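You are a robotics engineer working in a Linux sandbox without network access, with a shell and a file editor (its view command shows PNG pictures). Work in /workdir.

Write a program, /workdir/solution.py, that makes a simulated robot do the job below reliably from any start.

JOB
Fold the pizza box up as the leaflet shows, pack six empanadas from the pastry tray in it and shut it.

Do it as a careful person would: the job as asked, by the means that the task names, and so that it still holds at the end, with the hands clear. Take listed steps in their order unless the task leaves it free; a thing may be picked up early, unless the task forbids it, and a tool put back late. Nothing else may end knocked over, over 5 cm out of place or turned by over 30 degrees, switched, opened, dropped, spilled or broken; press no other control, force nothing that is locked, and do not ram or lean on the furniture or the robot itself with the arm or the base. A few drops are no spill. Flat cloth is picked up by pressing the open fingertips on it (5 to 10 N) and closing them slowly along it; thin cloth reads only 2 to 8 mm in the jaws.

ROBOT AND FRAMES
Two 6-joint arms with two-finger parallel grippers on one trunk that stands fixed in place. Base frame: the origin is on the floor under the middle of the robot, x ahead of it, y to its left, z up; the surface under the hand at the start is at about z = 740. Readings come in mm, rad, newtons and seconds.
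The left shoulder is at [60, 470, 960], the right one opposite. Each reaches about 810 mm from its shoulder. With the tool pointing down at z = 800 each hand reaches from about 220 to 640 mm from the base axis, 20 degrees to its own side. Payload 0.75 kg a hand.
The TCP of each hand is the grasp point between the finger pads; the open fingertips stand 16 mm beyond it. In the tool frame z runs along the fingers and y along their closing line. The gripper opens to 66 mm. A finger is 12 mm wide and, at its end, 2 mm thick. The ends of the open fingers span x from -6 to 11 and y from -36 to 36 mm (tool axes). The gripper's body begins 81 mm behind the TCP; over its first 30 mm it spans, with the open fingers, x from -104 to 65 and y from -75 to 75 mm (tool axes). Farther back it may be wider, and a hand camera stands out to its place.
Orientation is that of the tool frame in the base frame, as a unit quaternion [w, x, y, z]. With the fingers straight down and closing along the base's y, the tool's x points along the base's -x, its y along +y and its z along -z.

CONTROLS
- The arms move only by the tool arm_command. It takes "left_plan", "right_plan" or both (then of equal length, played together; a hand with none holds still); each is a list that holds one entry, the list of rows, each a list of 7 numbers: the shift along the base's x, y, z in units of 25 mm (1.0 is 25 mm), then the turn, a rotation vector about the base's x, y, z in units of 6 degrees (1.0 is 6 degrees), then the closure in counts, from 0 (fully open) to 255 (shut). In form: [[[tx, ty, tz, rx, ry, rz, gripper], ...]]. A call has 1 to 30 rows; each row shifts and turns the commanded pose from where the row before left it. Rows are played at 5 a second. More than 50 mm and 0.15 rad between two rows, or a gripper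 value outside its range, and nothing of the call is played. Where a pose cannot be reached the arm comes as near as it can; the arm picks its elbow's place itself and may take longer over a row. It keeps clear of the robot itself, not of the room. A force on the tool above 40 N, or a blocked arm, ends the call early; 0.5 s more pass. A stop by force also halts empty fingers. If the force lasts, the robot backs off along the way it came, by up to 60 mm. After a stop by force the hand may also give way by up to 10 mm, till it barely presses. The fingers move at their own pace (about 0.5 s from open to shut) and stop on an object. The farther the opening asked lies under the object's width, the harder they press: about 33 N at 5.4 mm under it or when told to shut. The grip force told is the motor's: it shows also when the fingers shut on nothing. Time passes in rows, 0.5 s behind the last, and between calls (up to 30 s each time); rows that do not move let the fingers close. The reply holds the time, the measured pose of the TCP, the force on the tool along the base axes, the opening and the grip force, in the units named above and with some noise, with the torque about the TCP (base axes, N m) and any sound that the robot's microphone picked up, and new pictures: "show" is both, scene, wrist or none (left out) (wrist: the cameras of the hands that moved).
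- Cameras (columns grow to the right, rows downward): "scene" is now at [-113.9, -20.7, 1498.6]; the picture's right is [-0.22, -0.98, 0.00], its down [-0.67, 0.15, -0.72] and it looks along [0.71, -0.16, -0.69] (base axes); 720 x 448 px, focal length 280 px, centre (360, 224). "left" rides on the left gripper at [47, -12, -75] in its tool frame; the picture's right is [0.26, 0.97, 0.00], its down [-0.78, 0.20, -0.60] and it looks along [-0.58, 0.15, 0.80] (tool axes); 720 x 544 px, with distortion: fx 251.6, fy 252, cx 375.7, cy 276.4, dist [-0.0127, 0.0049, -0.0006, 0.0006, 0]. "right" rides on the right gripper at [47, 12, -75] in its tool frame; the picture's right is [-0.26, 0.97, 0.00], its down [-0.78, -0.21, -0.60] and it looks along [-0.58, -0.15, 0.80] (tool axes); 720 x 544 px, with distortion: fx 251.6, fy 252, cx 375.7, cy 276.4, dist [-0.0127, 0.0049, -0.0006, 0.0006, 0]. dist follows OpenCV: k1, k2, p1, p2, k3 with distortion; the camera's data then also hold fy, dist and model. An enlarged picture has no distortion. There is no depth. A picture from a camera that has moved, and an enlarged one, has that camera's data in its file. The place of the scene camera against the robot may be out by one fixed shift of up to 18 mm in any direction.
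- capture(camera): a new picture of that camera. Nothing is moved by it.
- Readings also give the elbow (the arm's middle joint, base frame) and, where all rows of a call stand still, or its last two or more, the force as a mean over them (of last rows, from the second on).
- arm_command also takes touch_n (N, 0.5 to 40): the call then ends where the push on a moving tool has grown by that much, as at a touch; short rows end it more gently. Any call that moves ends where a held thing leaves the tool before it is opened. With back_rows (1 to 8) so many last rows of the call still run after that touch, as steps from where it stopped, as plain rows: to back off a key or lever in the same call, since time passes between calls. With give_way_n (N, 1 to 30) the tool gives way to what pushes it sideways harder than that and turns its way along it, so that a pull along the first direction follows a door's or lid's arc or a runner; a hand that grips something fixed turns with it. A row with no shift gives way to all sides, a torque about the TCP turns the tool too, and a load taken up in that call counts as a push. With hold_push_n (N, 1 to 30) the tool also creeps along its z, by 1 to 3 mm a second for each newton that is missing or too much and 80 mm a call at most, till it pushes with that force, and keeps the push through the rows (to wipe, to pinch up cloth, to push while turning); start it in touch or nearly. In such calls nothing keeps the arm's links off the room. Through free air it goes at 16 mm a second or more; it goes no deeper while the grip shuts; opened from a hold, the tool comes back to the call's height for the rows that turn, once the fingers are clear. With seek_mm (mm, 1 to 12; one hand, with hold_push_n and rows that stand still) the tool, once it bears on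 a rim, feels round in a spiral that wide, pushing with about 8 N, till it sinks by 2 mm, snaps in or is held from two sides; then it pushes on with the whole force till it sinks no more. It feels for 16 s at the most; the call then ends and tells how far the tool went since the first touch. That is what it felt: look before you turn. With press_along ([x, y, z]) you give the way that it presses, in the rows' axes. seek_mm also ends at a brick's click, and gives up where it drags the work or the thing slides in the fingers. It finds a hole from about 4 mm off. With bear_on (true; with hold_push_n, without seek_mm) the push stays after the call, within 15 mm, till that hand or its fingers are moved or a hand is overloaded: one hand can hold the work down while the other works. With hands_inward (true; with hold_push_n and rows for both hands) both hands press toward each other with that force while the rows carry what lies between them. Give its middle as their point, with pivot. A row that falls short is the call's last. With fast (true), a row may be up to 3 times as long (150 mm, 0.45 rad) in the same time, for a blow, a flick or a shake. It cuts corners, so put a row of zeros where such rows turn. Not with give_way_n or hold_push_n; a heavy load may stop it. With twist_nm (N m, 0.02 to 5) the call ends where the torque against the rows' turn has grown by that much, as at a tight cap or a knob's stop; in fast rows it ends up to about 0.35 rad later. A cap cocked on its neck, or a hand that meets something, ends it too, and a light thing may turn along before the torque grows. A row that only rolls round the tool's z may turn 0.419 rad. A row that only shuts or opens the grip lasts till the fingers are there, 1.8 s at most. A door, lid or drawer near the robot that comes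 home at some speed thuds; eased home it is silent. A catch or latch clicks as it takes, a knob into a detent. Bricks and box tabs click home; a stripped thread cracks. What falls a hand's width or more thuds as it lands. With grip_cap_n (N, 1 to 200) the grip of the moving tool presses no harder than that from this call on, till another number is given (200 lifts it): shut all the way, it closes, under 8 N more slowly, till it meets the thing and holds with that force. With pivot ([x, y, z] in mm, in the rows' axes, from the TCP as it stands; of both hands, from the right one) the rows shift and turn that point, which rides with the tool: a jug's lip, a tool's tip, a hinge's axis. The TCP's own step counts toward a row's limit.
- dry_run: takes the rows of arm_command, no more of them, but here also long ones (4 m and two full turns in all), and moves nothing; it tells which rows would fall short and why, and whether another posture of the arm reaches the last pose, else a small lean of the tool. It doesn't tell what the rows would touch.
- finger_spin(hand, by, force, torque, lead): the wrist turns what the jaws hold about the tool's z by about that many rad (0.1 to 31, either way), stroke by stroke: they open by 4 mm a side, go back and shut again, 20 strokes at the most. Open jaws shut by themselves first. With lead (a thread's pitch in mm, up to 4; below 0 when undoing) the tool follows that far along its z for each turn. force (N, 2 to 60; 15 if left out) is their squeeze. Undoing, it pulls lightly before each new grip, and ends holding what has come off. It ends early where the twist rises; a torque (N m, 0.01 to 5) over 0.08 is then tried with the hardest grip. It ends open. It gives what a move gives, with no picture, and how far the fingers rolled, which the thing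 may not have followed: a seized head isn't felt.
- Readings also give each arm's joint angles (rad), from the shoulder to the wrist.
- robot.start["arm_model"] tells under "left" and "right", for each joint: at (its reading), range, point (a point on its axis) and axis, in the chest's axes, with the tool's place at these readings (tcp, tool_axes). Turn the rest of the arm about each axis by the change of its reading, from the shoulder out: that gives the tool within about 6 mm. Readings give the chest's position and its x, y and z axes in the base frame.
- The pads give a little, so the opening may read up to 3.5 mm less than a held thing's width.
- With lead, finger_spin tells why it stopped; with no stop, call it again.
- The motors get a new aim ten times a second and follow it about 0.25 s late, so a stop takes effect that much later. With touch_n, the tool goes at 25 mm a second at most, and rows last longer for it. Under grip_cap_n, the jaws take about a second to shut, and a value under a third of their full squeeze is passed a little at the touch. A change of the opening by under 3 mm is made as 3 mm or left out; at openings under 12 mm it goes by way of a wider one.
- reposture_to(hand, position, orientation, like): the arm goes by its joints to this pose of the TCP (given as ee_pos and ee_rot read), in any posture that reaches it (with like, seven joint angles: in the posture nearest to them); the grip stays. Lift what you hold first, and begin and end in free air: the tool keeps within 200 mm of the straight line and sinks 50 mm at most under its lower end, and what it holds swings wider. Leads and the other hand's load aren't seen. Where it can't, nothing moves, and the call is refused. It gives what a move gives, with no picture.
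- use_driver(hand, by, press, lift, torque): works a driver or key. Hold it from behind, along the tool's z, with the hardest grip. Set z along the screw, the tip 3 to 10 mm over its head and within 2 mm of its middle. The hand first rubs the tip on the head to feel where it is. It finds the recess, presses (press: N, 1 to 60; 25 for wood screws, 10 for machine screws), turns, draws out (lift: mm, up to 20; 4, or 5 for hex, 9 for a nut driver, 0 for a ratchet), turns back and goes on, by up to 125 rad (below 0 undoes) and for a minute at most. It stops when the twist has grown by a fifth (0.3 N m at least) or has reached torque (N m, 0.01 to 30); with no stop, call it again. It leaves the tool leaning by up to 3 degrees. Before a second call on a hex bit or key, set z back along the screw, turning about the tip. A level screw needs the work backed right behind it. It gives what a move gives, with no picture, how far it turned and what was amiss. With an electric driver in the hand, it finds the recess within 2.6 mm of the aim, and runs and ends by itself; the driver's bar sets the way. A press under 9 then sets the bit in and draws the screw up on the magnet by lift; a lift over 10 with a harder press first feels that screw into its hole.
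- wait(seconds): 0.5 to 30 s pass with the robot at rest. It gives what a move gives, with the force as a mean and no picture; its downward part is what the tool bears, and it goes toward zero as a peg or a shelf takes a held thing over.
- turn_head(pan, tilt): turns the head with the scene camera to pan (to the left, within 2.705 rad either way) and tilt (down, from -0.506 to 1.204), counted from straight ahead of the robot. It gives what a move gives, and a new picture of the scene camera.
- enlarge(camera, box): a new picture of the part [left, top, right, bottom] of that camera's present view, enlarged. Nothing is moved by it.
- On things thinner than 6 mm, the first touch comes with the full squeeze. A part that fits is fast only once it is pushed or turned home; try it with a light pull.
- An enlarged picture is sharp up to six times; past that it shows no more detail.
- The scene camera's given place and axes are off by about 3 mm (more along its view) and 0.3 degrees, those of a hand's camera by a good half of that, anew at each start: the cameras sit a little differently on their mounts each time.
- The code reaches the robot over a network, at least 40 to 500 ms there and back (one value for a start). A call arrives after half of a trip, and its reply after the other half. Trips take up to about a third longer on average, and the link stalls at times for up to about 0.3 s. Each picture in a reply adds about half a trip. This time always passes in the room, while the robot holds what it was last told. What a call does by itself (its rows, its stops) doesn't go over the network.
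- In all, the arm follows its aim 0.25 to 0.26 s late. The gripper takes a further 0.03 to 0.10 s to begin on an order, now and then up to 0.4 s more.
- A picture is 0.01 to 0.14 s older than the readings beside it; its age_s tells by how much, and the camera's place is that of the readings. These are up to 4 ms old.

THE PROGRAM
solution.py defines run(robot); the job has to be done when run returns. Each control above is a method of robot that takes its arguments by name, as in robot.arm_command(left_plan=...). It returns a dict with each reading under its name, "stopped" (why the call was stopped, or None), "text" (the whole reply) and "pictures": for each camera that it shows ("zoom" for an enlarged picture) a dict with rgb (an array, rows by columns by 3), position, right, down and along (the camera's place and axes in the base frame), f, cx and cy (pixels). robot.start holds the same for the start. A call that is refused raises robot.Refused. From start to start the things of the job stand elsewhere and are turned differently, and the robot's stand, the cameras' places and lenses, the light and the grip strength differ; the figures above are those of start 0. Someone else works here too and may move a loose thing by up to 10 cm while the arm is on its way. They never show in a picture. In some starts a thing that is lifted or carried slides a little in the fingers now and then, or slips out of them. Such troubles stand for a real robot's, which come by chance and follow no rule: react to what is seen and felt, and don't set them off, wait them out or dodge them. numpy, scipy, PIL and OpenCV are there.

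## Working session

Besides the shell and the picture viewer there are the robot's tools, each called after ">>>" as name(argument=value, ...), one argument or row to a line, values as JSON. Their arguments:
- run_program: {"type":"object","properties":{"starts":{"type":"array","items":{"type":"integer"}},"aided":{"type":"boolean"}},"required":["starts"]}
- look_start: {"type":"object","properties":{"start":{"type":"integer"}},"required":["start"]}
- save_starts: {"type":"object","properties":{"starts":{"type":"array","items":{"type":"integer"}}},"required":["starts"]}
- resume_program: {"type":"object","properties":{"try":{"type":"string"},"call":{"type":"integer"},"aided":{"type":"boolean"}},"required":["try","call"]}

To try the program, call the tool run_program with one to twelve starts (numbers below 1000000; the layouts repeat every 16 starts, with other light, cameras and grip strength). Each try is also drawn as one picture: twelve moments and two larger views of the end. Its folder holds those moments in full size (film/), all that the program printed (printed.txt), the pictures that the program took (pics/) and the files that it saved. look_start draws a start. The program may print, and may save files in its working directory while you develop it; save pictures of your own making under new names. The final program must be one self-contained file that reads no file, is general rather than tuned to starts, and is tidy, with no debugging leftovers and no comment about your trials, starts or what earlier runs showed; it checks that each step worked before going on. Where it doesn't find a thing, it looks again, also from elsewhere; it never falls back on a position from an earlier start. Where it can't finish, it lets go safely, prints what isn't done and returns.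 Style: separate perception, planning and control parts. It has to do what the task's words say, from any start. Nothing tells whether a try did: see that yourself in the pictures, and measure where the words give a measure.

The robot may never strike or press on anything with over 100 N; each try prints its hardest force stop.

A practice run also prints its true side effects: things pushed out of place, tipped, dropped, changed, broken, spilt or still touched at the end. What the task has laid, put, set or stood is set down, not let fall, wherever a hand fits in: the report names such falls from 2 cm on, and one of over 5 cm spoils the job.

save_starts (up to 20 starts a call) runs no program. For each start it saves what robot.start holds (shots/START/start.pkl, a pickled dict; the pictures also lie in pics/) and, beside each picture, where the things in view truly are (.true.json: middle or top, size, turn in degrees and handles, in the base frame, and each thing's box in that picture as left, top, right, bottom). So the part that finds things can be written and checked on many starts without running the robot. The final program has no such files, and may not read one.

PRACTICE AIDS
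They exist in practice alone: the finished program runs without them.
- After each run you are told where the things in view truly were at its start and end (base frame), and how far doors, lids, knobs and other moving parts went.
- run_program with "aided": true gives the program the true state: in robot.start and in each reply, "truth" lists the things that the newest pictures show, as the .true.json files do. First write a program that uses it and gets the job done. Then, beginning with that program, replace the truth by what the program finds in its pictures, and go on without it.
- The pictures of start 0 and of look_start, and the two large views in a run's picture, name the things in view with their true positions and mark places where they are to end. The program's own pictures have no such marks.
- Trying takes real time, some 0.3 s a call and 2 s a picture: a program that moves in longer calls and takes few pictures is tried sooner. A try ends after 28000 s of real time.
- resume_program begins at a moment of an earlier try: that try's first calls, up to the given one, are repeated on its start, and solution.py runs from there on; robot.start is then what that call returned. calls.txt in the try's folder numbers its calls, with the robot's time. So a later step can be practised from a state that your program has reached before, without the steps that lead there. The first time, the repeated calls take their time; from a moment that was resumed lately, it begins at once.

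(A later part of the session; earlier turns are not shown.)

```bash
cd /workdir && cat src/70_job.py
```

```text
# =============================================================================
# Job
# =============================================================================

EARS = ("near front ear", "near back ear", "far back ear", "far front ear")
LOCKED = dict.fromkeys(("far side", "near side", "far front ear", "near front ear",
                        "front wall", "wall top", "inner wall"), 90.0)
HELD = 25.0         # the least opening of a hand with an empanada in it
RAISED = 13.0       # the least angle of the open lid at which a finger gets under it


def about(angle, reach, step=3.0):
    return angle + np.arange(-reach, reach + 0.1, step)


class Job:
    """The steps of the work. Each looks, acts, and looks again to see whether it is done."""

    def __init__(self, robot):
        self.link = Link(robot)
        self.left, self.right = self.link.arms
        self.camera = SceneCamera(self.link)
        self.box = self.tray = self.room = None
        self.packed, self.blocked = [], False

    def steps(self):
        return [("finding the box, the tray and the leaflet", self.survey),
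                ("folding the side walls up", self.fold_sides),
                ("turning the ears in", self.fold_ears),
                ("creasing the front wall's top", self.crease_top),
                ("folding the front wall up and over and locking its tabs", self.fold_front),
                ("folding the flap and raising the back wall", self.fold_lid),
                ("folding the wings in", self.fold_wings),
                ("packing six empanadas", self.pack),
                ("shutting the lid", self.shut)]

    # ---- looking ------------------------------------------------------------

    def look(self, arm=None, *folds, slack=5):
        """Brings the box model up to date; the hand's camera, if used, also corrects its arm.
        Tells whether the box was where it had been, and the arms did not have to clear the view."""
        if 2 < lid_slope(self.box) < 45 and not any("lid" in angles for angles in folds):
            folds = ({"back wall": about(self.box["back wall"], 3),
                      "lid": about(self.box["lid"], 9, 1.5)}, *folds)
        for attempt in range(3):
            if attempt:
                self.park()
                arm = None
            scene = self.camera.enlarge(np.vstack(self.box.outlines()), 45 + 60 * attempt)
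            shot = arm and arm.shoot()
            wrist = arm and arm.model.camera(shot)
            box, seen = track(self.box, scene, wrist, folds)
            moved = drift(self.box, box)
            if agreement(box, scene) > (0.33 if moved < slack else 0.45):
                if arm and agreement(box, seen) > 0.5 and norm(seen.position - wrist.position) < 8:
                    arm.learn([(shot, seen)])
                self.box = box
                return moved < slack + 6 and not attempt
        raise Failure("the box cannot be made out")

    def confirm(self, arm, *folds, slack=5):
        """A last look before a hand goes in; ends the attempt if things are not as they were."""
        if not self.look(arm, *folds, slack=slack):
            raise Blocked("the box is not where it was")

    def calibrate(self, arm):
        """Learns what an arm's readings are out by from its camera's views of the box."""
        shots = []
        for _ in range(2):
            for pose in viewpoints(arm.hand, self.box):
                if arm.model.solve(pose) is not None:
                    arm.travel(pose, hold=2)
                    shot = arm.shoot()
                    self.look()
                    shots.append((shot, self.box))
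            for doubt in (6, 3, 1.5):
                views = [(shot, box, align(box, arm.model.camera(shot), doubt)) for shot, box in shots]
                arm.model.samples = []
                arm.learn([(shot, seen) for shot, box, seen in views if agreement(box, seen) > 0.6])
            if len(arm.model.samples) >= 5:
                return
        raise Failure(f"the {arm.hand} hand's camera does not make out the box")

    def look_at_tray(self):
        for attempt in range(3):
            if attempt:
                self.park()
            tray = find_tray(self.camera.enlarge(TRAY_SIDE, 100 * attempt), self.box)
            if tray is not None:
                self.tray = tray
                return
        raise Failure("the tray with the empanadas cannot be made out")

    def survey(self):
        self.park()
        for pan, tilt in ((-0.2, 0.85), (-0.45, 0.95), (0.05, 0.75)):
            view = self.camera.turn(pan, tilt)
            self.box = self.camera.calibrate(slide(Box(420.0, -300.0, 0.0), view, 300, 180)[0])
            if agreement(self.box, self.camera.show(self.box)) > 0.6:
                break
            self.camera.error[:] = 0
        else:
            raise Failure("the flat box cannot be made out")
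        self.calibrate(self.right)
        shift = np.r_[-self.right.model.base[:2], 0]
        self.right.model.shift(shift)
        self.camera.error[:3] += shift
        self.park()
        self.look()
        self.room = find_room(self.camera.enlarge(FAR_SIDE_OF_TABLE, 0), self.box)
        self.look_at_tray()

    # ---- moving about -------------------------------------------------------

    def park(self, *arms):
        for arm in arms or (self.right, self.left):
            if norm(arm.goal.point - PARKED[arm.hand].point) > 40:
                self.let_go(arm)
                arm.rise(130)
                arm.travel(PARKED[arm.hand])

    def let_go(self, *arms):
        """Opens hands that are down at the work a little, draws them back and lifts them clear."""
        for arm in arms or (self.right, self.left):
            with suppress(Failure, self.link.robot.Refused):
                if arm.goal.point[2] < TABLE + 80:
                    loose = shifted(arm.goal, 3 * UP, min(OPEN, arm.gap + 14))
                    arm.push(loose, hold=3)
                    arm.push(shifted(loose, -60 * loose.axes[:, 2]))
            with suppress(Failure, self.link.robot.Refused):
                if arm.goal.point[2] < TABLE + 129:
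                    arm.rise(130)

    def insist(self, attempt, tries, trouble):
        """Repeats an attempt till it tells that its aim is reached; backs off where it is blocked."""
        for count in range(tries):
            try:
                done, self.blocked = attempt(count), False
            except Blocked:
                done, self.blocked = False, True
                self.let_go()
                self.look()
            if done:
                return
        raise Failure(trouble)

    def way_to(self, stand, reach, turn):
        return plan_drag(self.box, stands(self.room, self.tray)[stand], reach, turn)

    def misplaced(self, stand, reach, turn):
        """Whether the box has strayed too far; less will do where a hand has just been blocked."""
        return self.way_to(stand, *((10, 4) if self.blocked else (reach, turn))) is not None

    def place(self, stand, reach=9, turn=3.0):
        """Drags the box with a fingertip till it stands square at its place for some work."""
        arm = self.right

        def drag(count):
            ease = 1 + max(0, count - 3) / 5
            way = self.way_to(stand, reach * ease, turn * ease)
            if way is None:
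                return True
            box, (spot, goal) = self.box, way
            arm.travel(drag_pose(box, spot, 70 + 4 * lid_slope(box)))
            if self.look():
                arm.move(drag_pose(box, spot, 12))
                arm.push(drag_pose(box, spot, 1), drag_pose(box, spot, 0, 7), step=5, hold=0)
                level = arm.fingertip()[2] - TABLE - CARD
                arm.push(drag_pose(box, spot, level, 10), drag_pose(goal, spot, level, 10),
                         drag_pose(goal, spot, level), drag_pose(goal, spot, 70), step=10)
                self.box = box.changed({name: (box[name] + goal[name]) / 2 for name in PLACE})
                self.look()
            return False

        self.insist(drag, 14, "the box cannot be dragged into place")

    # ---- folding ------------------------------------------------------------

    def fold_over(self, stroke, squeeze):
        """Sets the inner fingertip on the card, feeling for its level, and folds the panel over.
        Gives the panel's angle and the hand's roll at the end, and whether the hand got there."""
        arm, finger = self.right, stroke.hinge.finger
        arm.travel(stroke.above(stroke.height, aside=-stroke.berth))
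        arm.move(stroke.above(15, aside=-stroke.berth), stroke.above(14))
        arm.push(stroke.above(3), stroke.above(-0.5), stroke.above(-0.5, push=9), step=4)
        x, stroke.level = stroke.hinge.local(arm.fingertip(finger))
        stroke.inset = min(stroke.inset + 1, x)
        going = arm.attempt(*stroke.grip(), hold=3, grip_cap_n=squeeze)
        x, _ = stroke.hinge.local(arm.fingertip(finger))
        stroke.inset = min(stroke.inset, x + 1)
        poses, end, roll = stroke.fold()
        return end, roll, going and arm.attempt(*poses)

    def stroke(self, crease, aim, squeeze, lean):
        """Makes one stroke. Tells whether that was meant to fold the panel all the way to aim."""
        arm, stroke = self.right, Stroke(self.box, crease, aim, lean)
        end, roll, through = self.fold_over(stroke, squeeze if stroke.angle < 30 else 12)
        if through:
            self.link.wait(crease.hold if end >= aim - 1 else 1.5)
            with suppress(Blocked):
                arm.push(*stroke.release(end, roll), hold=0)
        arm.move(stroke.hover(), hold=2, grip_cap_n=200)
        return end >= aim - 1

    def fold(self, crease, stand):
        """Strokes a panel up till it rests at its goal."""
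        aim, complete = crease.aim, False
        grips = itertools.cycle(((10, 6), (11, 6), (10, 7), (12, 7), (9, 6)))

        def attempt(_):
            nonlocal aim, complete
            self.right.travel(Stroke(self.box, crease, aim).hover(), hold=2)
            self.look(self.right, {crease.panel: np.arange(-3, 126, 3.0)})
            angle = self.box[crease.panel]
            if angle >= crease.goal:
                return True
            if self.misplaced(stand, 26, 7):
                self.place(stand)
                return False
            if complete and angle > crease.goal - 10:
                aim = min(aim + 6, 168)
            complete = self.stroke(crease, aim, *next(grips))
            return False

        self.place(stand)
        self.insist(attempt, 30, f"the {crease.panel} does not stay folded")

    def fold_sides(self):
        self.fold(FAR_SIDE, "far side")
        self.fold(NEAR_SIDE, "near side")

    def turn_ear(self, ear, count):
        arm, side = self.right, PANELS[ear].parent
        stand, turn = ("far ears", 13) if "far" in ear else ("near side", 8)
        if self.misplaced(stand, 24, turn):
            self.place(stand)
        arm.travel(ear_pose(self.box, ear, self.box[ear], HOVER, 26), hold=2)
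        self.confirm(arm, {side: about(self.box[side], 12)}, {ear: about(self.box[ear], 24)})
        box, angle, aim = self.box, self.box[ear], min(152 + 4 * count, 164)
        if angle >= 72:
            return True
        arm.move(ear_pose(box, ear, angle, 60, 26))
        arm.move(ear_pose(box, ear, angle, 22, 26))
        arm.push(ear_pose(box, ear, angle, 22, 0), hold=3, grip_cap_n=15)
        arm.push(*(ear_pose(box, ear, a, 22, 0, 4) for a in np.linspace(angle, aim, 16)), turn=8)
        self.link.wait(5)
        arm.push(*(ear_pose(box, ear, a, 22, 0) for a in np.linspace(aim, 0.6 * aim, 6)),
                 ear_pose(box, ear, 0.6 * aim, 22, 22), turn=8, grip_cap_n=200)
        arm.move(ear_pose(box, ear, 0.6 * aim, HOVER, 22), hold=2)
        self.look(arm, {ear: np.arange(-30, 121, 3.0)}, {side: about(box[side], 12)})
        return self.box[ear] >= 72

    def fold_ears(self):
        for ear in EARS:
            self.insist(partial(self.turn_ear, ear), 6, f"the {ear} does not stay in")

    def raise_front(self):
        """The right hand folds the front wall upright and holds it till the left has it pinned."""
        left, right = self.left, self.right
        right.travel(Stroke(self.box, FRONT_WALL, FRONT_WALL.aim).hover())
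        left.travel(pinning_pose(self.box, 80, back=130))
        self.confirm(right)
        stroke = Stroke(self.box, FRONT_WALL, FRONT_WALL.aim)
        end, roll, through = self.fold_over(stroke, 18)
        if not (through and right.attempt(*(stroke.folding(end, more, 3)
                                            for more in np.linspace(roll, stroke.ROLL, 8)))):
            raise Blocked("the front wall has slipped")
        self.box = self.box.changed({"front wall": 90.0, "wall top": min(self.box["wall top"], 95)})
        left.move(pinning_pose(self.box, 45), hold=2)
        self.confirm(left, {"wall top": about(self.box["wall top"], 15)})
        box = self.box
        left.move(pinning_pose(box, 16))
        left.push(pinning_pose(box, 3), pinning_pose(box, 0, 22), step=4, hold=2)
        right.push(stroke.above(0, stroke.ROLL, right.gap + 4, 12),
                   stroke.above(0, stroke.ROLL, right.gap + 4),
                   *(stroke.above(height, stroke.ROLL, OPEN, aside=aside)
                     for aside, height in ((11, 1), (23, 13), (62, 40))), hold=0, grip_cap_n=200)
        if left.fingertip()[2] < TABLE + WALL - 15:
            self.let_go(left)
            raise Blocked("the front wall has sprung back")
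        right.move(right_hinge(box).pose(41, 85, 0, 56))

    def push_inner_wall(self):
        """The right hand takes over from the left, and squeezes the inner wall to the front wall."""
        left, right = self.left, self.right
        hinge = right_hinge(self.box)
        right.move(hinge.pose(41, 56, 0, 56))
        right.push(*(hinge.pose(x, z, 0, gap, (0, -push)) for x, z, gap, push in (
            (41, 42, 56, 4), (40, 36, 50, 10), (38, 30, 42, 12), (35, 26, 37, 11))), step=6, hold=2)
        left.push(pinning_pose(self.box, 0), pinning_pose(self.box, 25, back=15),
                  pinning_pose(self.box, 90, back=130))
        hinge = front_hinge(self.box, 80)
        for x, z, gap, push in ((33, 22, 36, 7), (30, 15, 32, 9), (26, 11, 28, 11), (23, 9, 25, 11)):
            right.push(hinge.pose(x, z, 0, gap, (0, -push), gap - 3), step=6, turn=3, hold=2)
        right.push(hinge.pose(22, 9, 0, 23, (0, -10), 0), hold=4)
        self.seat_tabs(hinge)

    def seat_tabs(self, hinge):
        """Rocks the hand that pinches front wall and inner wall till they come together. It then
        bears down and eases the pinch, so that the tabs creep back till they drop into their slots.
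        """
        arm = self.right
        for roll in (-8, -16, -8, 0) * 4:
            gap = arm.gap
            if gap < 13:
                break
            arm.push(hinge.pose(gap * cos(roll) - 1.5, 8 - gap * sin(roll), roll, gap, (0, -6), 0),
                     hold=4)
        x, z = hinge.local(arm.fingertip(hinge.finger))
        for squeeze in (200, 24, 18, 14, 10, 7, 4):
            arm.push(hinge.pose(x, z, 0, 8, (0, -14), 0), hold=2, grip_cap_n=squeeze)
        arm.push(shifted(arm.goal, 0, 30), hold=2, grip_cap_n=200)
        arm.rise(HOVER + TIP)

    def lock_tabs(self, along):
        """Pinches the inner wall upright over its slots and presses it down till both tabs click."""
        arm = self.right
        self.box = self.box.changed(LOCKED)
        arm.travel(front_hinge(self.box, along).pose(20, HOVER, 0, 30), hold=2)
        self.look(arm)
        hinge = front_hinge(self.box, along)
        for height in (HOVER, 26, 14):
            arm.move(hinge.pose(20, height, 0, 30))
        arm.push(hinge.pose(8, 14, 0, 8, asked=0), hold=6)
        self.seat_tabs(hinge)
        self.look(arm)
        hinge = front_hinge(self.box, along)
        arm.move(hinge.pose(4, 70, 0, 0), hold=2)
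        arm.move(hinge.pose(4, 60, 0, 0))
        for push in (6, 13, 20):
            if self.link.clicks < 2:
                arm.push(hinge.pose(4, 53, 0, 0, (0, -push)), hold=4)
        arm.push(hinge.pose(4, 53, 0, 0), hinge.pose(4, 90, 0, 0))

    def crease_top(self):
        self.look_at_tray()
        self.fold(WALL_TOP, "wall top")
        self.place("front wall")
        self.park(self.right)
        self.calibrate(self.left)

    def front_is_up(self):
        self.box = self.box.changed(LOCKED)
        self.look(None, {"front wall": np.arange(36, 91, 6.0), "wall top": np.arange(56, 137, 8.0),
                         "inner wall": (0,)}, {"far side": (80, 83, 86)}, {"near side": (80, 83, 86)})
        up = self.box["front wall"] > 70
        self.box = self.box.changed(LOCKED if up else {
            "wall top": self.box["wall top"] + self.box["inner wall"], "inner wall": 0})
        return up

    def fold_front(self):
        def attempt(count):
            if count:
                self.park()
            if not (count and self.front_is_up()):
                self.link.clicks = 0
                self.fold(FRONT_WALL, "front wall")
                self.place("front wall", 14, 5)
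                self.raise_front()
                if self.front_is_up():
                    self.push_inner_wall()
                return False
            self.lock_tabs((-60, 0, 60)[count % 3])
            return self.link.clicks >= 2

        self.insist(attempt, 9, "the front wall's tabs do not click home")
        self.look()

    def hold_box(self):
        """The left hand presses the box down where it is to be packed, unless it does already."""
        left = self.left
        if left.goal.wrench.any():
            return
        self.place("packing")
        self.right.travel(flap_pose(self.box, 26, 90))
        left.travel(holding_pose(self.box, 70), hold=2)
        self.confirm(left)
        left.move(holding_pose(self.box, 12))
        left.push(holding_pose(self.box, 0), holding_pose(self.box, 0, 16), step=4)

    def lift_lid(self, top):
        """Takes the lid by its flap and lifts it so far that the back wall's crease takes a set."""
        arm = self.right
        arm.travel(flap_pose(self.box, 26, 90), hold=2)
        self.confirm(arm, {"flap": about(self.box["flap"], 12)})
        box, slope = self.box, lid_slope(self.box)
        arm.move(flap_pose(box, 26, 32))
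        arm.move(flap_pose(box, 26))
        arm.push(flap_pose(box, 0), hold=5, grip_cap_n=10)
        if arm.gap < 1:
            raise Blocked("the flap is not in the grip")
        arm.push(*(flap_pose(box, 0, 0, a - slope) for a in np.linspace(slope, top, 14)), step=12)
        self.link.wait(8)
        arm.push(*(flap_pose(box, 0, 0, a - slope) for a in np.linspace(top, 20, 8)))
        arm.push(flap_pose(box, 26, 0, 19 - slope), hold=2, grip_cap_n=200)
        arm.move(flap_pose(box, 26, 70, 19 - slope))
        self.box = box.changed({"back wall": 10.0, "lid": 10.0})
        self.look(None, {"back wall": np.arange(0, 25, 4.0), "lid": np.arange(-3, 28, 1.5)})

    def fork_wing(self, wing):
        """Gets a finger under a wing of the raised lid and gives the wing its first bend."""
        arm = self.right
        arm.travel(fork_pose(self.box, wing, -25, 125))
        arm.move(fork_pose(self.box, wing, -25, 70), hold=2)
        self.confirm(arm)
        box = self.box
        for back in (36, 0):
            arm.move(fork_pose(box, wing, -25, back))
        arm.push(*(fork_pose(box, wing, angle) for angle in range(-15, 56, 5)), grip_cap_n=20)
        self.link.wait(8)
        arm.push(*(fork_pose(box, wing, angle) for angle in range(45, -16, -10)), grip_cap_n=200)
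        arm.move(fork_pose(box, wing, -15, 125), hold=2)
        self.look(arm, {wing: np.arange(-6, 60, 3.0)}, {"flap": about(box["flap"], 15)})

    def raise_back(self):
        """Raises back wall and lid till they stand clear of the table, with the wings started."""
        def attempt(count):
            flat = [wing for wing in ("far wing", "near wing") if self.box[wing] < 11]
            if lid_slope(self.box) >= RAISED and not flat:
                return True
            self.hold_box()
            if lid_slope(self.box) < RAISED:
                self.lift_lid(min(62 + 5 * count, 85))
            else:
                self.fork_wing(flat[0])
            return False

        self.insist(attempt, 12, "back wall and wings do not stay raised")
        self.park(self.left)

    def fold_lid(self):
        self.look_at_tray()
        self.fold(LID_FLAP, "packing")
        self.raise_back()

    def fold_wings(self):
        self.fold(FAR_WING, "lid")
        self.fold(NEAR_WING, "lid")
        self.look_at_tray()
        self.place("packing")
        self.raise_back()

    # ---- packing ------------------------------------------------------------

    def grip(self, arm):
        """Shuts the fingers too gently to dent pastry. Gives the opening at which they come to rest."""
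        shut = shifted(arm.goal, 0, 0)
        arm.push(shut, hold=9, grip_cap_n=4)
        for _ in range(4):
            gap = arm.gap
            arm.push(shut, grip_cap_n=4)
            if abs(arm.gap - gap) < 0.5:
                break
        arm.push(shut, hold=4, grip_cap_n=6)
        return arm.gap

    def bring(self, arm, way, place):
        """Tells whether the empanada in the hand has come the way and rests at the place."""
        with suppress(Blocked):
            arm.move(*way, step=32, turn=8)
            return arm.gap > HELD and arm.lower(shifted(place, 0, 0), 15, -12) < 16 and arm.gap > HELD
        return False

    def carry(self, arm, empanada, target, haul, approach):
        """Takes an empanada to a place, after a closer look at it. Tells whether it got there."""
        _, pick, place = plan_carry(arm, empanada, target, haul, self.room)
        arm.travel(shifted(pick, 75 * UP), hold=2)
        found = [e._replace(floor=empanada.floor)
                 for e in find_empanadas(arm.view(), empanada.centre, 120)
                 if norm(e.centre - empanada.centre) < 35]
        plan = found and plan_carry(arm, found[0], target, haul, self.room)
        if not plan:
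            return False
        pick, place = shifted(plan[1], 0, min(approach.gap, plan[1].gap)), plan[2]
        way = carry_path(self.box, pick, place, haul)
        arm.travel(shifted(pick, 75 * UP))
        arrived = False
        top = 39 if empanada.floor > TABLE + CARD else 57
        if (arm.lower(pick, top, approach.bottom) < 13
                and approach.narrowest < self.grip(arm) < haul.widest):
            arrived = self.bring(arm, way, place)
            if not arrived and arm.gap > HELD:
                reached = np.argmin([norm(pose.point - arm.goal.point) for pose in way])
                self.bring(arm, way[reached::-1], pick)
        arm.push(shifted(arm.goal, 0, np.clip(arm.gap + 6, 56, OPEN)), hold=2, grip_cap_n=200)
        arm.rise(105)
        return arrived

    def look_for_empanadas(self):
        """Checks those that have been packed. Gives those astray in the box, and those outside it."""
        self.park(self.left)
        self.right.travel(overview_pose(self.box), hold=2)
        self.look()
        self.right.travel(overview_pose(self.box))
        box, close, wide = self.box, self.right.view(), self.camera.enlarge(TRAY_SIDE, 40)
        self.packed = [slot for slot in self.packed if covered(close, slot_place(box, slot)) > 0.6]
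        strays = [e for e in find_boxed(close, box)
                  if all(norm(e.centre - slot_place(box, slot).centre) > 25 for slot in self.packed)]
        tray = find_tray(wide, box)
        self.tray = self.tray if tray is None else tray
        loose = find_loose(wide, box, self.tray) or find_loose(close, box, self.tray)
        missing = max(0, len(SLOTS) - len(self.packed) - len(strays))
        if missing and not loose:
            self.left.travel(tray_view_pose(self.tray), hold=2)
            loose = find_loose(self.left.view(), box, self.tray)
            self.park(self.left)
        return strays, loose[:missing]

    def pack(self):
        misses = 0

        def attempt(_):
            nonlocal misses
            strays, loose = self.look_for_empanadas()
            enough = len(self.packed) + len(strays) >= len(SLOTS)
            turn, style = divmod(misses, len(APPROACHES))
            if enough and (turn or not strays):
                return True
            free = {slot: slot_place(self.box, slot) for slot in SLOTS if slot not in self.packed}
            carries = plan_packing(self.left, self.right, strays, loose, free.values(),
                                   self.tray, self.room)
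            misses += 1
            for arm, empanada, target, haul in list(itertools.islice(carries, turn + 1))[-1:]:
                if self.carry(arm, empanada, target, haul, APPROACHES[style]):
                    self.packed += [slot for slot, place in free.items() if place is target]
                    misses = 0
            return False

        self.insist(attempt, 32, "not all six empanadas are in the box")

    # ---- shutting -----------------------------------------------------------

    def brace(self):
        self.left.travel(bracing_pose(self.box, 70))
        self.left.move(bracing_pose(self.box, 16))
        self.left.push(bracing_pose(self.box), step=6)

    def bring_lid_over(self):
        """The right hand pushes on the lid close to its crease, so that the back wall is what gives,
        till that stands upright. Its tip then slides outward and swings the lid over till it is ajar.
        """
        left, right, box = self.left, self.right, self.box
        self.brace()
        (first, *free), touching = lid_entry(box)
        right.travel(first)
        for pose in free:
            right.move(pose)
        right.push(*touching, step=15)
        right.push(*(lid_pose(box, *values) for values in (
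            (18, 60, 22, 3), (32, 60, 22, 5), (46, 60, 22, 5), (70, 50, 30, 6))), step=5)
        right.push(lid_pose(box, 90, 42, 36, 8), step=5)
        left.push(bracing_pose(box, push=5))
        self.link.wait(20)
        right.push(lid_pose(box, 90, 53, 50, 6), lid_pose(box, 90, AJAR - 5, 72, 3),
                   lid_pose(box, 90, AJAR - 2.5, 95, 2), step=5)
        self.box = box.changed({"back wall": 90.0, "lid": float(AJAR)})

    def tuck_and_press(self):
        """The left hand guides the flap inside the front wall while the right presses the lid home."""
        left, right = self.left, self.right
        left.move(bracing_pose(self.box, 70))
        left.travel(tuck_pose(self.box, self.box["flap"], -20, 45), hold=2)
        self.confirm(left, {"back wall": np.arange(20, 91, 5.0), "lid": np.arange(50, 125, 2.0)},
                     {"flap": about(self.box["flap"], 15)}, slack=20)
        box, flap = self.box, self.box["flap"]
        if box["back wall"] < 72:
            raise Blocked("the back wall is not upright")
        for clear in (25, 8, 2):
            left.move(tuck_pose(box, flap, clear=clear))
        for angle in (70, 80, 90, 100):
            if angle > flap:
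                left.push(tuck_pose(box, angle, push=min(5, (angle - 50) / 6)), step=4)
        for lid, push in ((72, 3), (76, 5), (80, 6), (83, 6)):
            right.push(lid_pose(box, 90, lid, 92, push), step=4)
        left.move(shifted(left.goal, box.axes @ [0, 12, 4]), shifted(left.goal, box.axes @ [0, 70, 40]))
        self.brace()
        right.push(lid_pose(box, 90, 90, 95, 5), lid_pose(box, 90, 90, 150, 6), step=6, hold=3)
        right.push(lid_pose(box, 90, 90, 150), lid_pose(box, 90, 80, 150), lid_pose(box, 90, 50, 150))

    def look_at_lid(self):
        self.park()
        self.link.wait(5)
        self.box = self.box.changed({"back wall": 90.0, "lid": 90.0})
        self.look(None, {"back wall": np.arange(14, 95, 4.0), "lid": np.arange(-4, 97, 2.0)})
        return self.box["back wall"] > 78 and lid_slope(self.box) > 174

    def shut(self):
        def attempt(_):
            with suppress(Blocked):
                self.bring_lid_over()
                self.tuck_and_press()
            self.let_go()
            return self.look_at_lid()

        self.insist(attempt, 4, "the lid does not stay shut")


def run(robot):
    job = Job(robot)
    steps = job.steps()
    for index, (_, step) in enumerate(steps):
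        try:
            step()
        except (Failure, robot.Refused) as trouble:
            job.let_go()
            print(f"Stopped, as {trouble}. Not done:", "; ".join(name for name, _ in steps[index:]))
            return
    print("The box is folded, holds six empanadas and is shut.")
```

```bash
cd /workdir && cat src/60_plan.py
```

```text
# =============================================================================
# Planning
# =============================================================================

HOVER = 75.0
PARKED = {"left": Pose(np.array([270.0, 560, 990]), rz(-90) @ DOWN, OPEN),
          "right": Pose(np.array([280.0, -720, 1000]), DOWN, OPEN)}

# Hand poses for learning what an arm's readings are out by: place in the box frame, and turns.
VIEWPOINTS = {
    "right": [((-60, -120, 240), 5, 5, 0), ((-30, -100, 115), 10, -10, 100),
              ((-80, -120, 110), 30, 20, 35), ((-30, 95, 120), 0, 30, 10),
              ((40, 60, 120), -30, -20, -35), ((20, -20, 130), 25, -20, -80),
              ((60, -190, 125), 15, 0, -85)],
    "left": [((-40, 250, 145), -20, 10, -40), ((-80, 170, 125), -25, 0, -50),
             ((-5, 295, 235), -55, -15, -100), ((10, 155, 140), -40, -15, -120),
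             ((0, 230, 150), -50, 20, -125), ((-10, 225, 220), -15, -25, -200),
             ((-30, 265, 130), -15, -20, -180)]}


def viewpoints(hand, box):
    origin = np.array([np.clip(box["x"], 370, 440), box["y"], TABLE])
    return [Pose(origin + place, rx(a) @ ry(b) @ rz(c) @ DOWN, OPEN)
            for place, a, b, c in VIEWPOINTS[hand]]


def stands(room, tray):
    """Where the box should stand for each part of the work: in reach, clear of leaflet and tray."""
    edge = float(tray[:, 1].min())
    return {"far side": (min(420, room - 202), min(-340, edge - 245)),
            "near side": (min(445, room - 134), min(-340, edge - 245)),
            "far ears": (min(410, room - 235), min(-370, edge - 245)),
            "wall top": (392, min(-305, edge - 245)),
            "front wall": (403, min(-262, edge - 188)),
            "lid": (min(425, room - 138), -335),
            "packing": (405, min(-215, edge - 138))}


def plan_drag(box, stand, reach, turn):
    """The spot of the card for a fingertip to drag next, and the box as it should then stand;
    None if it stands within reach of its place and is turned by less than turn."""
    away = norm(box.origin[:2] - stand)
    if abs(box["yaw"]) > turn and away < 60 + 10 * abs(box["yaw"]) and lid_slope(box) < 4:
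        side = -1 if box.at(-98, -345, 0)[0] > 315 else 1
        turned = box.changed({"yaw": box["yaw"] - np.clip(1.6 * box["yaw"], -16, 16)})
        x, y, _ = turned.origin + box.at(0, 60, 0) - turned.at(0, 60, 0)
        return (98 * side, -345), turned.changed({"x": x, "y": y})
    if away > reach:
        x, y = box.origin[:2] + (stand - box.origin[:2]) * (1.05 + 3 / away)
        return (0, -75), box.changed({"x": x, "y": y})
    return None


def drag_pose(box, spot, height, push=0):
    return tip_pose(box.at(*spot, CARD + height), ry(6) @ rz(90) @ DOWN, 0, -push * UP)


class Hinge:
    """Hand poses in the upright plane across a crease: x runs inward from it, and z up."""

    def __init__(self, box, x, y, heading, finger, tilt=0):
        self.origin, self.axes = box.at(x, y, 0), box.axes @ rz(heading)
        self.tilted, self.finger = box.axes @ ry(tilt) @ rz(heading), finger

    def pose(self, x, z, roll, gap, force=(0, 0), asked=None, outer=False):
        """Has the inner (or outer) fingertip at x, z, with the hand leaning inward by roll."""
        axes = self.tilted @ ry(roll) @ rz(-90 * self.finger) @ DOWN
        return tip_pose(self.origin + self.axes @ [x, 0, z], axes, gap,
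                        self.axes @ [force[0], 0, force[1]],
                        -self.finger if outer else self.finger, asked)

    def local(self, point):
        return ((point - self.origin) @ self.axes)[[0, 2]]


# A crease that is folded by strokes: where the hand works on it, the panel's length, which finger
# is the inner one, the angle to rest at, the angle to fold to, for how long it is held there,
# how far inside the crease the inner finger may stand, and how high the hand comes in.
Crease = namedtuple("Crease", "panel x y heading length finger goal aim hold inset hover",
                    defaults=(HOVER,))
FAR_SIDE = Crease("far side", SIDE_X, 60, 180, SIDE, 1, 82, 145, 15, 42)
NEAR_SIDE = Crease("near side", -SIDE_X, 45, 0, SIDE, -1, 82, 145, 15, 42)
WALL_TOP = Crease("wall top", 0, TOP_Y, -90, TOP + INNER, -1, 63, 110, 15, 42)
FRONT_WALL = Crease("front wall", 35, WALL_Y, -90, WALL + 3.5, -1, 44, 91, 8, 42, 100)
FAR_WING = Crease("far wing", WING_X, -330, 180, WING, -1, 90, 158, 12, 46)
NEAR_WING = Crease("near wing", -WING_X, -330, 0, WING, 1, 90, 158, 12, 46)
LID_FLAP = Crease("flap", 0, FLAP_Y, 90, FLAP, 1, 52, 104, 8, 46)


class Stroke:
    """One finger holds the card down inside a crease and the other bears on the panel's edge;
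    the hand then rolls about the first fingertip, which lifts the edge, and the jaws fold it over.
    """

    PUSH, ROLL = 21.0, 45

    def __init__(self, box, crease, aim, lean=0):
        """lean is the force with which the hand also pushes a low panel's edge inward."""
        self.hinge = Hinge(box, crease.x, crease.y, crease.heading, crease.finger)
        self.length, self.aim, self.level = crease.length, aim, CARD + 1.5
        self.angle = float(np.clip(box[crease.panel], 0, 88))
        self.roll, self.lean = -2.8 if self.angle < 20 else -1.0, lean if self.angle < 30 else 0
        self.inset = min(crease.inset, 62 - self.span(0, self.angle, self.roll))
        slack = 4 if self.angle < 30 else 6
        self.gap, self.berth = min(OPEN, self.span(self.inset, self.angle, self.roll) + slack), 0
        if crease is FRONT_WALL:    # its bent top may overhang it; the hand comes down beyond that
            overhang = WALL * cos(self.angle) + (TOP + INNER) * cos(self.angle + box["wall top"])
            self.inset = min(self.inset, OPEN - overhang)
            self.berth = max(0, self.inset + overhang + 12 - OPEN)
        turn, shift = box.frame(PANELS[crease.panel].parent)
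        self.height = crease.hover + (turn @ [crease.x, crease.y, 0] + shift)[2] - TABLE

    def span(self, inset, angle, roll):
        """The opening at which the outer finger meets the panel's edge."""
        return (inset * cos(roll) + self.length * cos(angle - roll)
                + CARD / 2 * (sin(angle - roll) - sin(roll)))

    def lifted(self, roll):
        """The panel's angle after the hand has rolled this far with the edge stuck to the pad."""
        rise = self.length * sin(self.angle - self.roll) + self.inset * (sin(roll) - sin(self.roll))
        return roll + np.degrees(np.arcsin(min(rise / self.length, 0.985)))

    def above(self, height, roll=None, gap=None, push=0, aside=0):
        return self.hinge.pose(self.inset + aside, self.level + height,
                               self.roll if roll is None else roll,
                               self.gap if gap is None else gap, (0, -push))

    def hover(self):
        return self.above(self.height, 0, OPEN)

    def folding(self, angle, roll, squeeze):
        """Holds the panel at an angle, asking for an opening that is too small by squeeze."""
        if angle - roll <= 90:
            gap = self.span(self.inset, angle, roll)
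            force = np.interp(roll, [28, 40], [self.lean, 0]), -self.PUSH
            return self.hinge.pose(self.inset, self.level, roll, gap, force, max(0, gap - squeeze))
        lever = self.inset * sin(roll) / sin(angle - roll)
        gap = self.inset * cos(roll) + lever * cos(angle - roll) + 0.5
        push = self.PUSH * np.interp(angle, [135, 160], [1, 0.6])
        inner = self.hinge.pose(self.inset, self.level, roll, gap, (0, -push), max(0, gap - squeeze))
        outer = self.hinge.pose(0, 0, roll, gap, (0, 250 / lever * cos(angle)), outer=True)
        return inner._replace(wrench=inner.wrench + outer.wrench)

    def grip(self):
        """The poses that press the card down, bring the outer pad to the edge and lean on it."""
        pressed = self.above(0, push=self.PUSH)
        gripped = self.folding(self.angle, self.roll, 9 if self.angle < 50 else 2)
        return pressed, gripped._replace(wrench=pressed.wrench), gripped

    def fold(self):
        """The poses of the fold, and the angle and roll at its end."""
        last = self.ROLL
        while last > 20 and self.lifted(last) > self.aim:
            last -= 1
        count = 24 if self.angle < 30 else 12
        rolls = np.linspace(self.roll, last, count + 1)[1:]
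        angles = np.array([self.lifted(roll) for roll in rolls])
        if angles[-1] - last > 52:
            angles += (min(self.aim, last + 90) - angles[-1]) * np.linspace(0, 1, count) ** 3
        reserve = 3 + np.clip(self.inset, 6, 20) * cos(rolls)
        reserve *= np.interp(angles - rolls, [40, 65], [1, 0])
        poses = [self.folding(*values) for values in zip(angles, rolls, 3 + reserve)]
        end = angles[-1]
        if last + 89 <= end < self.aim and self.inset > 28:
            poses += [self.folding(angle, last, 3) for angle in np.linspace(end, self.aim, 4)[1:]]
            end = self.aim
        return poses, end, last

    def release(self, end, last):
        roll = last - (20 if end < 100 else 35)
        angle = max(end - 25, 0) if end < 50 else 0.55 * end
        gap = min(OPEN, self.span(self.inset, angle, roll) + 10)
        self.lean = 0
        unfolding = [self.folding(last + 90, last, 2)] if end > last + 93 else []
        return [*unfolding, self.folding(angle, roll, 0),
                self.above(0, roll, gap, 0.6 * self.PUSH), self.above(0, roll, gap),
                self.above(8, roll, gap), self.above(8, min(roll, 10), min(OPEN, gap + 8))]


def ear_pose(box, ear, angle, height, gap, push=0):
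    """The fingers astride an ear that is turned in by this angle."""
    side, end = 1 if "far" in ear else -1, 1 if "front" in ear else -1
    axes = box.axes @ ry(side * (90 - box[PANELS[ear].parent])) @ rz(side * end * angle)
    tip = box.at(side * SIDE_X, end * EAR_Y, CARD / 2) + axes @ [0, 34 * end, height]
    return tip_pose(tip, axes @ rz(-90 * side * end) @ DOWN, gap, -push * UP)


def front_hinge(box, along, finger=-1, tilt=0):
    return Hinge(box, along, WALL_Y, -90, finger, tilt)


def left_hinge(box):
    return front_hinge(box, -55, 1, -14)


def right_hinge(box):
    return front_hinge(box, 80, -1, 12)


def pinning_pose(box, height, push=0, back=0):
    """The shut left hand on the folded-over top of the upright front wall, to keep it up."""
    return left_hinge(box).pose(14.5 - back, WALL + 4 + height, -36, 0, (0.3 * push, -push))


def holding_pose(box, height, push=0):
    """The shut left hand on top of the front wall, to hold the box down."""
    return tip_pose(box.at(-30, WALL_Y - 7.5, WALL + 6 + height),
                    box.axes @ rx(-33) @ rz(-90) @ DOWN, 0, -push * UP)


def lid_slope(box):
    return box["back wall"] + box["lid"]


def flap_pose(box, gap, back=0, rise=0):
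    """The right hand astride the flap, with lid and back wall raised further by the angle rise."""
    turn, shift = box.changed({"back wall": box["back wall"] + rise}).frame("flap")
    return tip_pose(turn @ [0, FLAP_Y - 17 - back, CARD / 2] + shift, turn @ rx(90) @ DOWN, gap)


def fork_pose(box, wing, angle, back=0):
    """The right hand as a fork on the raised lid: one fingertip on the lid beside a wing's crease,
    and the other finger under the wing's end, which it holds at this angle."""
    side, slope, lever, depth = np.sign(PANELS[wing].hinge[0]), 38, 25, 19
    across = 3 + lever * cos(angle)
    below = 6 + (depth * sin(slope) + CARD + 4 - lever * sin(angle)) / cos(slope)
    y = -358.5 + (below - 6) * sin(slope) + depth * cos(slope)
    turn, shift = box.frame("lid")
    twist = np.degrees(np.arctan2(below, across))
    axes = turn @ rx(90 - slope) @ rz(-90 - side * twist) @ DOWN
    return tip_pose(turn @ [side * (WING_X - 3), y, CARD + 4] + shift - back * axes[:, 2], axes,
                    np.hypot(across, below), finger=-side)


def on_lid(wall, lid, reach):
    """The point (Y, z) of the lid that lies this far from its crease."""
    return np.array([-WALL_Y, CARD / 2]) + WALL * swing(wall) + reach * swing(wall + lid)


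def behind_pose(box, spot, lean=45, force=(0, 0)):
    """The shut right hand, coming from behind the box, with its tip at a point (Y, z)."""
    return tip_pose(box.at(0, *spot), box.axes @ rx(lean) @ rz(90) @ DOWN, 0, box.axes @ [0, *force])


def lid_pose(box, wall, lid, reach, push=0):
    """The right hand's tip on the outside of the lid."""
    outward = swing(wall + lid - 90)
    return behind_pose(box, on_lid(wall, lid, reach) + 2 * outward,
                       np.interp(wall + lid, [100, 150], [45, 30]), -push * outward)


def lid_entry(box):
    """Poses in free air, then poses in touch, that take the right hand's tip to the foot of the
    lid. The lid, which it first lifts if that is low, then leans on the back of the hand."""
    wall, lid, foot = box["back wall"], box["lid"], behind_pose(box, [-175, 38])
    y, z = on_lid(wall, lid, LID)
    if wall + lid > 58:
        return [behind_pose(box, [min(y, -160) - 60, height]) for height in (190, 38)], [foot]
    return ([behind_pose(box, spot)
             for spot in ([y - 60, z + 108], [y - 42, z + 8], [y + 15, max(z - 47, 12)])],
            [lid_pose(box, 0.7 * slope, 0.3 * slope, 188)
             for slope in np.linspace(wall + lid - 6, 75, 9)]
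            + [behind_pose(box, spot, 60) for spot in ([-140, 194], [-148, 90])] + [foot])


def bracing_pose(box, clear=0, push=0):
    """The shut left hand's tip against the front wall, so that the box cannot slide forward."""
    return tip_pose(box.at(0, WALL_Y + 4 + clear, 32 + 0.8 * clear), box.axes @ rx(-48) @ DOWN, 0,
                    box.axes @ [0, -push, 0])


AJAR = 68


def tuck_pose(box, flap, depth=28, clear=0, push=0):
    """The shut left hand's slanted side against the flap's edge, with the lid ajar."""
    y, z = on_lid(90, AJAR, LID) + FLAP * swing(90 + AJAR + flap)
    tip = box.at(-40, y + 3.5 + clear - depth * np.tan(np.radians(10)), z - depth)
    return tip_pose(tip, box.axes @ rx(-30) @ DOWN, 0, box.axes @ [0, -push, 0])


SLOTS = [(x, y) for y in (-60, -2, 56) for x in (52, -52)]
BODY = np.array(list(itertools.product((-104, 65), (-75, 75), (-81, -111))), float)
TIPS = np.array(list(itertools.product((-6, 11), (-31, 31), (TIP,))), float)
OVER_TRAY, OVER_OTHERS, OVER_WALL = 14.0, 44.0, 72.0

# A way of carrying: how far the hand may tilt and how askew it may grip, the widest opening at
# which that grip counts as sound, how high the hand's body has to stay where it sets down, and how
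# high it lifts. Tilted and askew grips hold less well, so they only serve to shift things on the tray.
Haul = namedtuple("Haul", "tilt skew widest clearance lift")
INTO_BOX, ON_TRAY = Haul(0, 0, 49, 60, OVER_OTHERS), Haul(18, 24, 54, 42, OVER_OTHERS)

# Ways of gripping an empanada, the later ones for where it has turned over or something is in the
# way: how far the fingers are open, how far above the grip pose they stop at the latest, and the
# narrowest opening at which the grip counts as sound.
Approach = namedtuple("Approach", "gap bottom narrowest")
APPROACHES = (Approach(OPEN, -12, 41.5), Approach(56, -12, 29), Approach(58, 4, 41.5),
              Approach(53, 7, 41.5))


def slot_place(box, slot):
    return Empanada(box.at(*slot, 0)[:2], box["yaw"], TABLE + CARD)


def overview_pose(box):
    """The right hand where its camera looks into the box, and the head's camera past it."""
    return Pose(np.array([np.clip(box["x"] - 40, 330, 420), min(box["y"], -200), 1010]), DOWN, OPEN)


def tray_view_pose(tray):
    """The left hand where its camera looks down on the tray."""
    spot = np.clip(tray.mean(axis=0), [320, 120], [420, 400])
    return Pose(np.r_[spot, TABLE + 220], rz(-90) @ DOWN, OPEN)


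def grip_pose(empanada, spin, lean, tilt):
    """The fingers astride an empanada, their tips just clear of what it lies on."""
    axes = rz(empanada.yaw + spin) @ ry(lean) @ rx(tilt) @ DOWN
    height = empanada.floor + 3.5 - 0.06 * abs(tilt) - (TIPS @ axes[2]).min()
    point = np.array([*empanada.centre, height])
    return Pose(point - np.array([*axes[:2, 2], 0]) * (height - empanada.floor - 12) / -axes[2, 2],
                axes, OPEN - abs(tilt) / 2)


def allowed(arm, pose, height, room):
    """The joints for a pose if the arm has it to spare and the hand's body is clear, else None."""
    body = pose.point + BODY @ pose.axes.T
    if body[:, 2].min() < TABLE + height or (body[:, 0] > room + 0.45 * (body[:, 2] - TABLE)).any():
        return None
    joints = arm.model.solve(pose)
    if joints is None or joints[2] < 0.68 or joints[4] < 0.2 or abs(joints[[3, 5]]).max() > 2.8:
        return None
    point, axes, _, _ = forward(arm.hand, joints)
    away, aside = np.degrees(np.arcsin([-axes[0, 2], abs(axes[1, 2])]))
    plate = np.interp(away, [-30, 0, 8, 24], [300, 255, 231, 215]) + aside * (0.4 if away > 0 else 0)
    return joints if point[0] + 8 * axes[0, 2] > plate else None


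def plan_carry(arm, source, target, haul, room):
    """The easiest pair of grip poses, with its cost, for taking an empanada to a place; or None."""
    def grips(thing, skew, height):
        poses = (grip_pose(thing, spin + skew, lean, tilt) for spin in (0, 180))
        return [(pose, joints) for pose in poses
                if (joints := allowed(arm, pose, height, room)) is not None]

    best = None
    for effort, lean, tilt, skew in sorted(
            (abs(lean) + 5 * abs(tilt) + 1.5 * abs(skew), lean, tilt, skew)
            for lean in range(-36, 37, 4) for tilt in range(-haul.tilt, haul.tilt + 1, 6)
            for skew in range(-haul.skew, haul.skew + 1, 8)):
        if best and effort > best[0] - 10:
            break
        for pick, a in grips(source, skew, ON_TRAY.clearance):
            for place, b in grips(target, 0, haul.clearance):
                cost = effort + 5 * abs(a - b).sum() + 3 * (abs(a[5]) + abs(b[5]))
                turn = np.degrees(max(norm(rotvec(pick.axes @ place.axes.T)), abs(a[5] - b[5])))
                if turn < 150 and (best is None or cost < best[0]):
                    best = cost, pick, place
    return best


def carry_path(box, pick, place, haul):
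    """From over pick to over place, low down except where the way crosses a wall of the box."""
    spin, way = rotvec(place.axes @ pick.axes.T), place.point - pick.point
    high = OVER_WALL if haul is INTO_BOX else haul.lift
    poses = []
    for t in np.linspace(0, 1, int(norm(way) / 25) + 2):
        x, y, _ = box.local(pick.point + t * way)
        lift = np.interp(max(abs(x) - SIDE_X, y - WALL_Y), [-72, -58, 65, 95],
                         [haul.lift, high, high, haul.lift])
        poses.append(Pose(pick.point + t * way + lift * UP, rotation(t * spin) @ pick.axes, 0))
    return poses


def crowded(spot, size, others):
    """Whether an oblong of this size round a spot overlaps any of the other empanadas."""
    return any(cv2.rotatedRectangleIntersection((tuple(spot.centre), size, spot.yaw),
                                                (tuple(e.centre), (95, 47), e.yaw))[0]
               for e in others)


def shifting(source, target, others):
    """How to shift an empanada on the tray: just clear of it where no other lies in the way."""
    way = [Empanada(source.centre + t * (target.centre - source.centre),
                    source.yaw + t * wrap(target.yaw - source.yaw, 180)) for t in np.linspace(0, 1, 12)]
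    blocked = source.floor < target.floor or any(crowded(spot, (108, 66), others) for spot in way)
    return ON_TRAY if blocked else ON_TRAY._replace(lift=OVER_TRAY)


def free_spots(tray, others):
    """Places on the tray with room for an empanada and the fingers."""
    spots = []
    for side in (tray[1] - tray[0], tray[2] - tray[1]):
        yaw = float(np.degrees(np.arctan2(side[1], side[0])))
        axes = rz(yaw)[:2, :2]
        low, high = (tray @ axes).min(axis=0) + [60, 48], (tray @ axes).max(axis=0) - [60, 48]
        for spot in itertools.product(*np.linspace(low, high, 7).T):
            spots.append(Empanada(axes @ spot, yaw))
    return [spot for spot in spots if not crowded(spot, (108, 88), others)]


def plan_packing(left, right, strays, loose, targets, tray, room):
    """Yields carries (arm, empanada, place, haul), the best first: one astray in the box to a place
    of its own; a loose one into the box; a loose one to a spot that the right hand reaches easily."""
    loose = sorted(loose, key=lambda e: norm(e.centre - shoulder("right")[:2]))
    waiting = []
    for empanada in strays + loose:
        others = [other for other in strays + loose if other is not empanada]
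        target = next((place for place in targets if not crowded(place, (98, 56), others)), None)
        if target and plan_carry(right, empanada, target, INTO_BOX, room):
            yield right, empanada, target, INTO_BOX
        if target and not any(empanada is stray for stray in strays):
            waiting.append((empanada, others, target))
    for empanada, others, target in waiting:
        spots = [(plan[0], spot) for spot in free_spots(tray, others)
                 if (plan := plan_carry(right, spot, target, INTO_BOX, room))]
        ways = [(onward + plan[0], arm, spot)
                for onward, spot in sorted(spots, key=itemgetter(0))[:20] for arm in (left, right)
                if (plan := plan_carry(arm, empanada, spot, ON_TRAY, room))]
        if ways:
            _, arm, spot = min(ways, key=itemgetter(0))
            yield arm, empanada, spot, shifting(empanada, spot, others)
```

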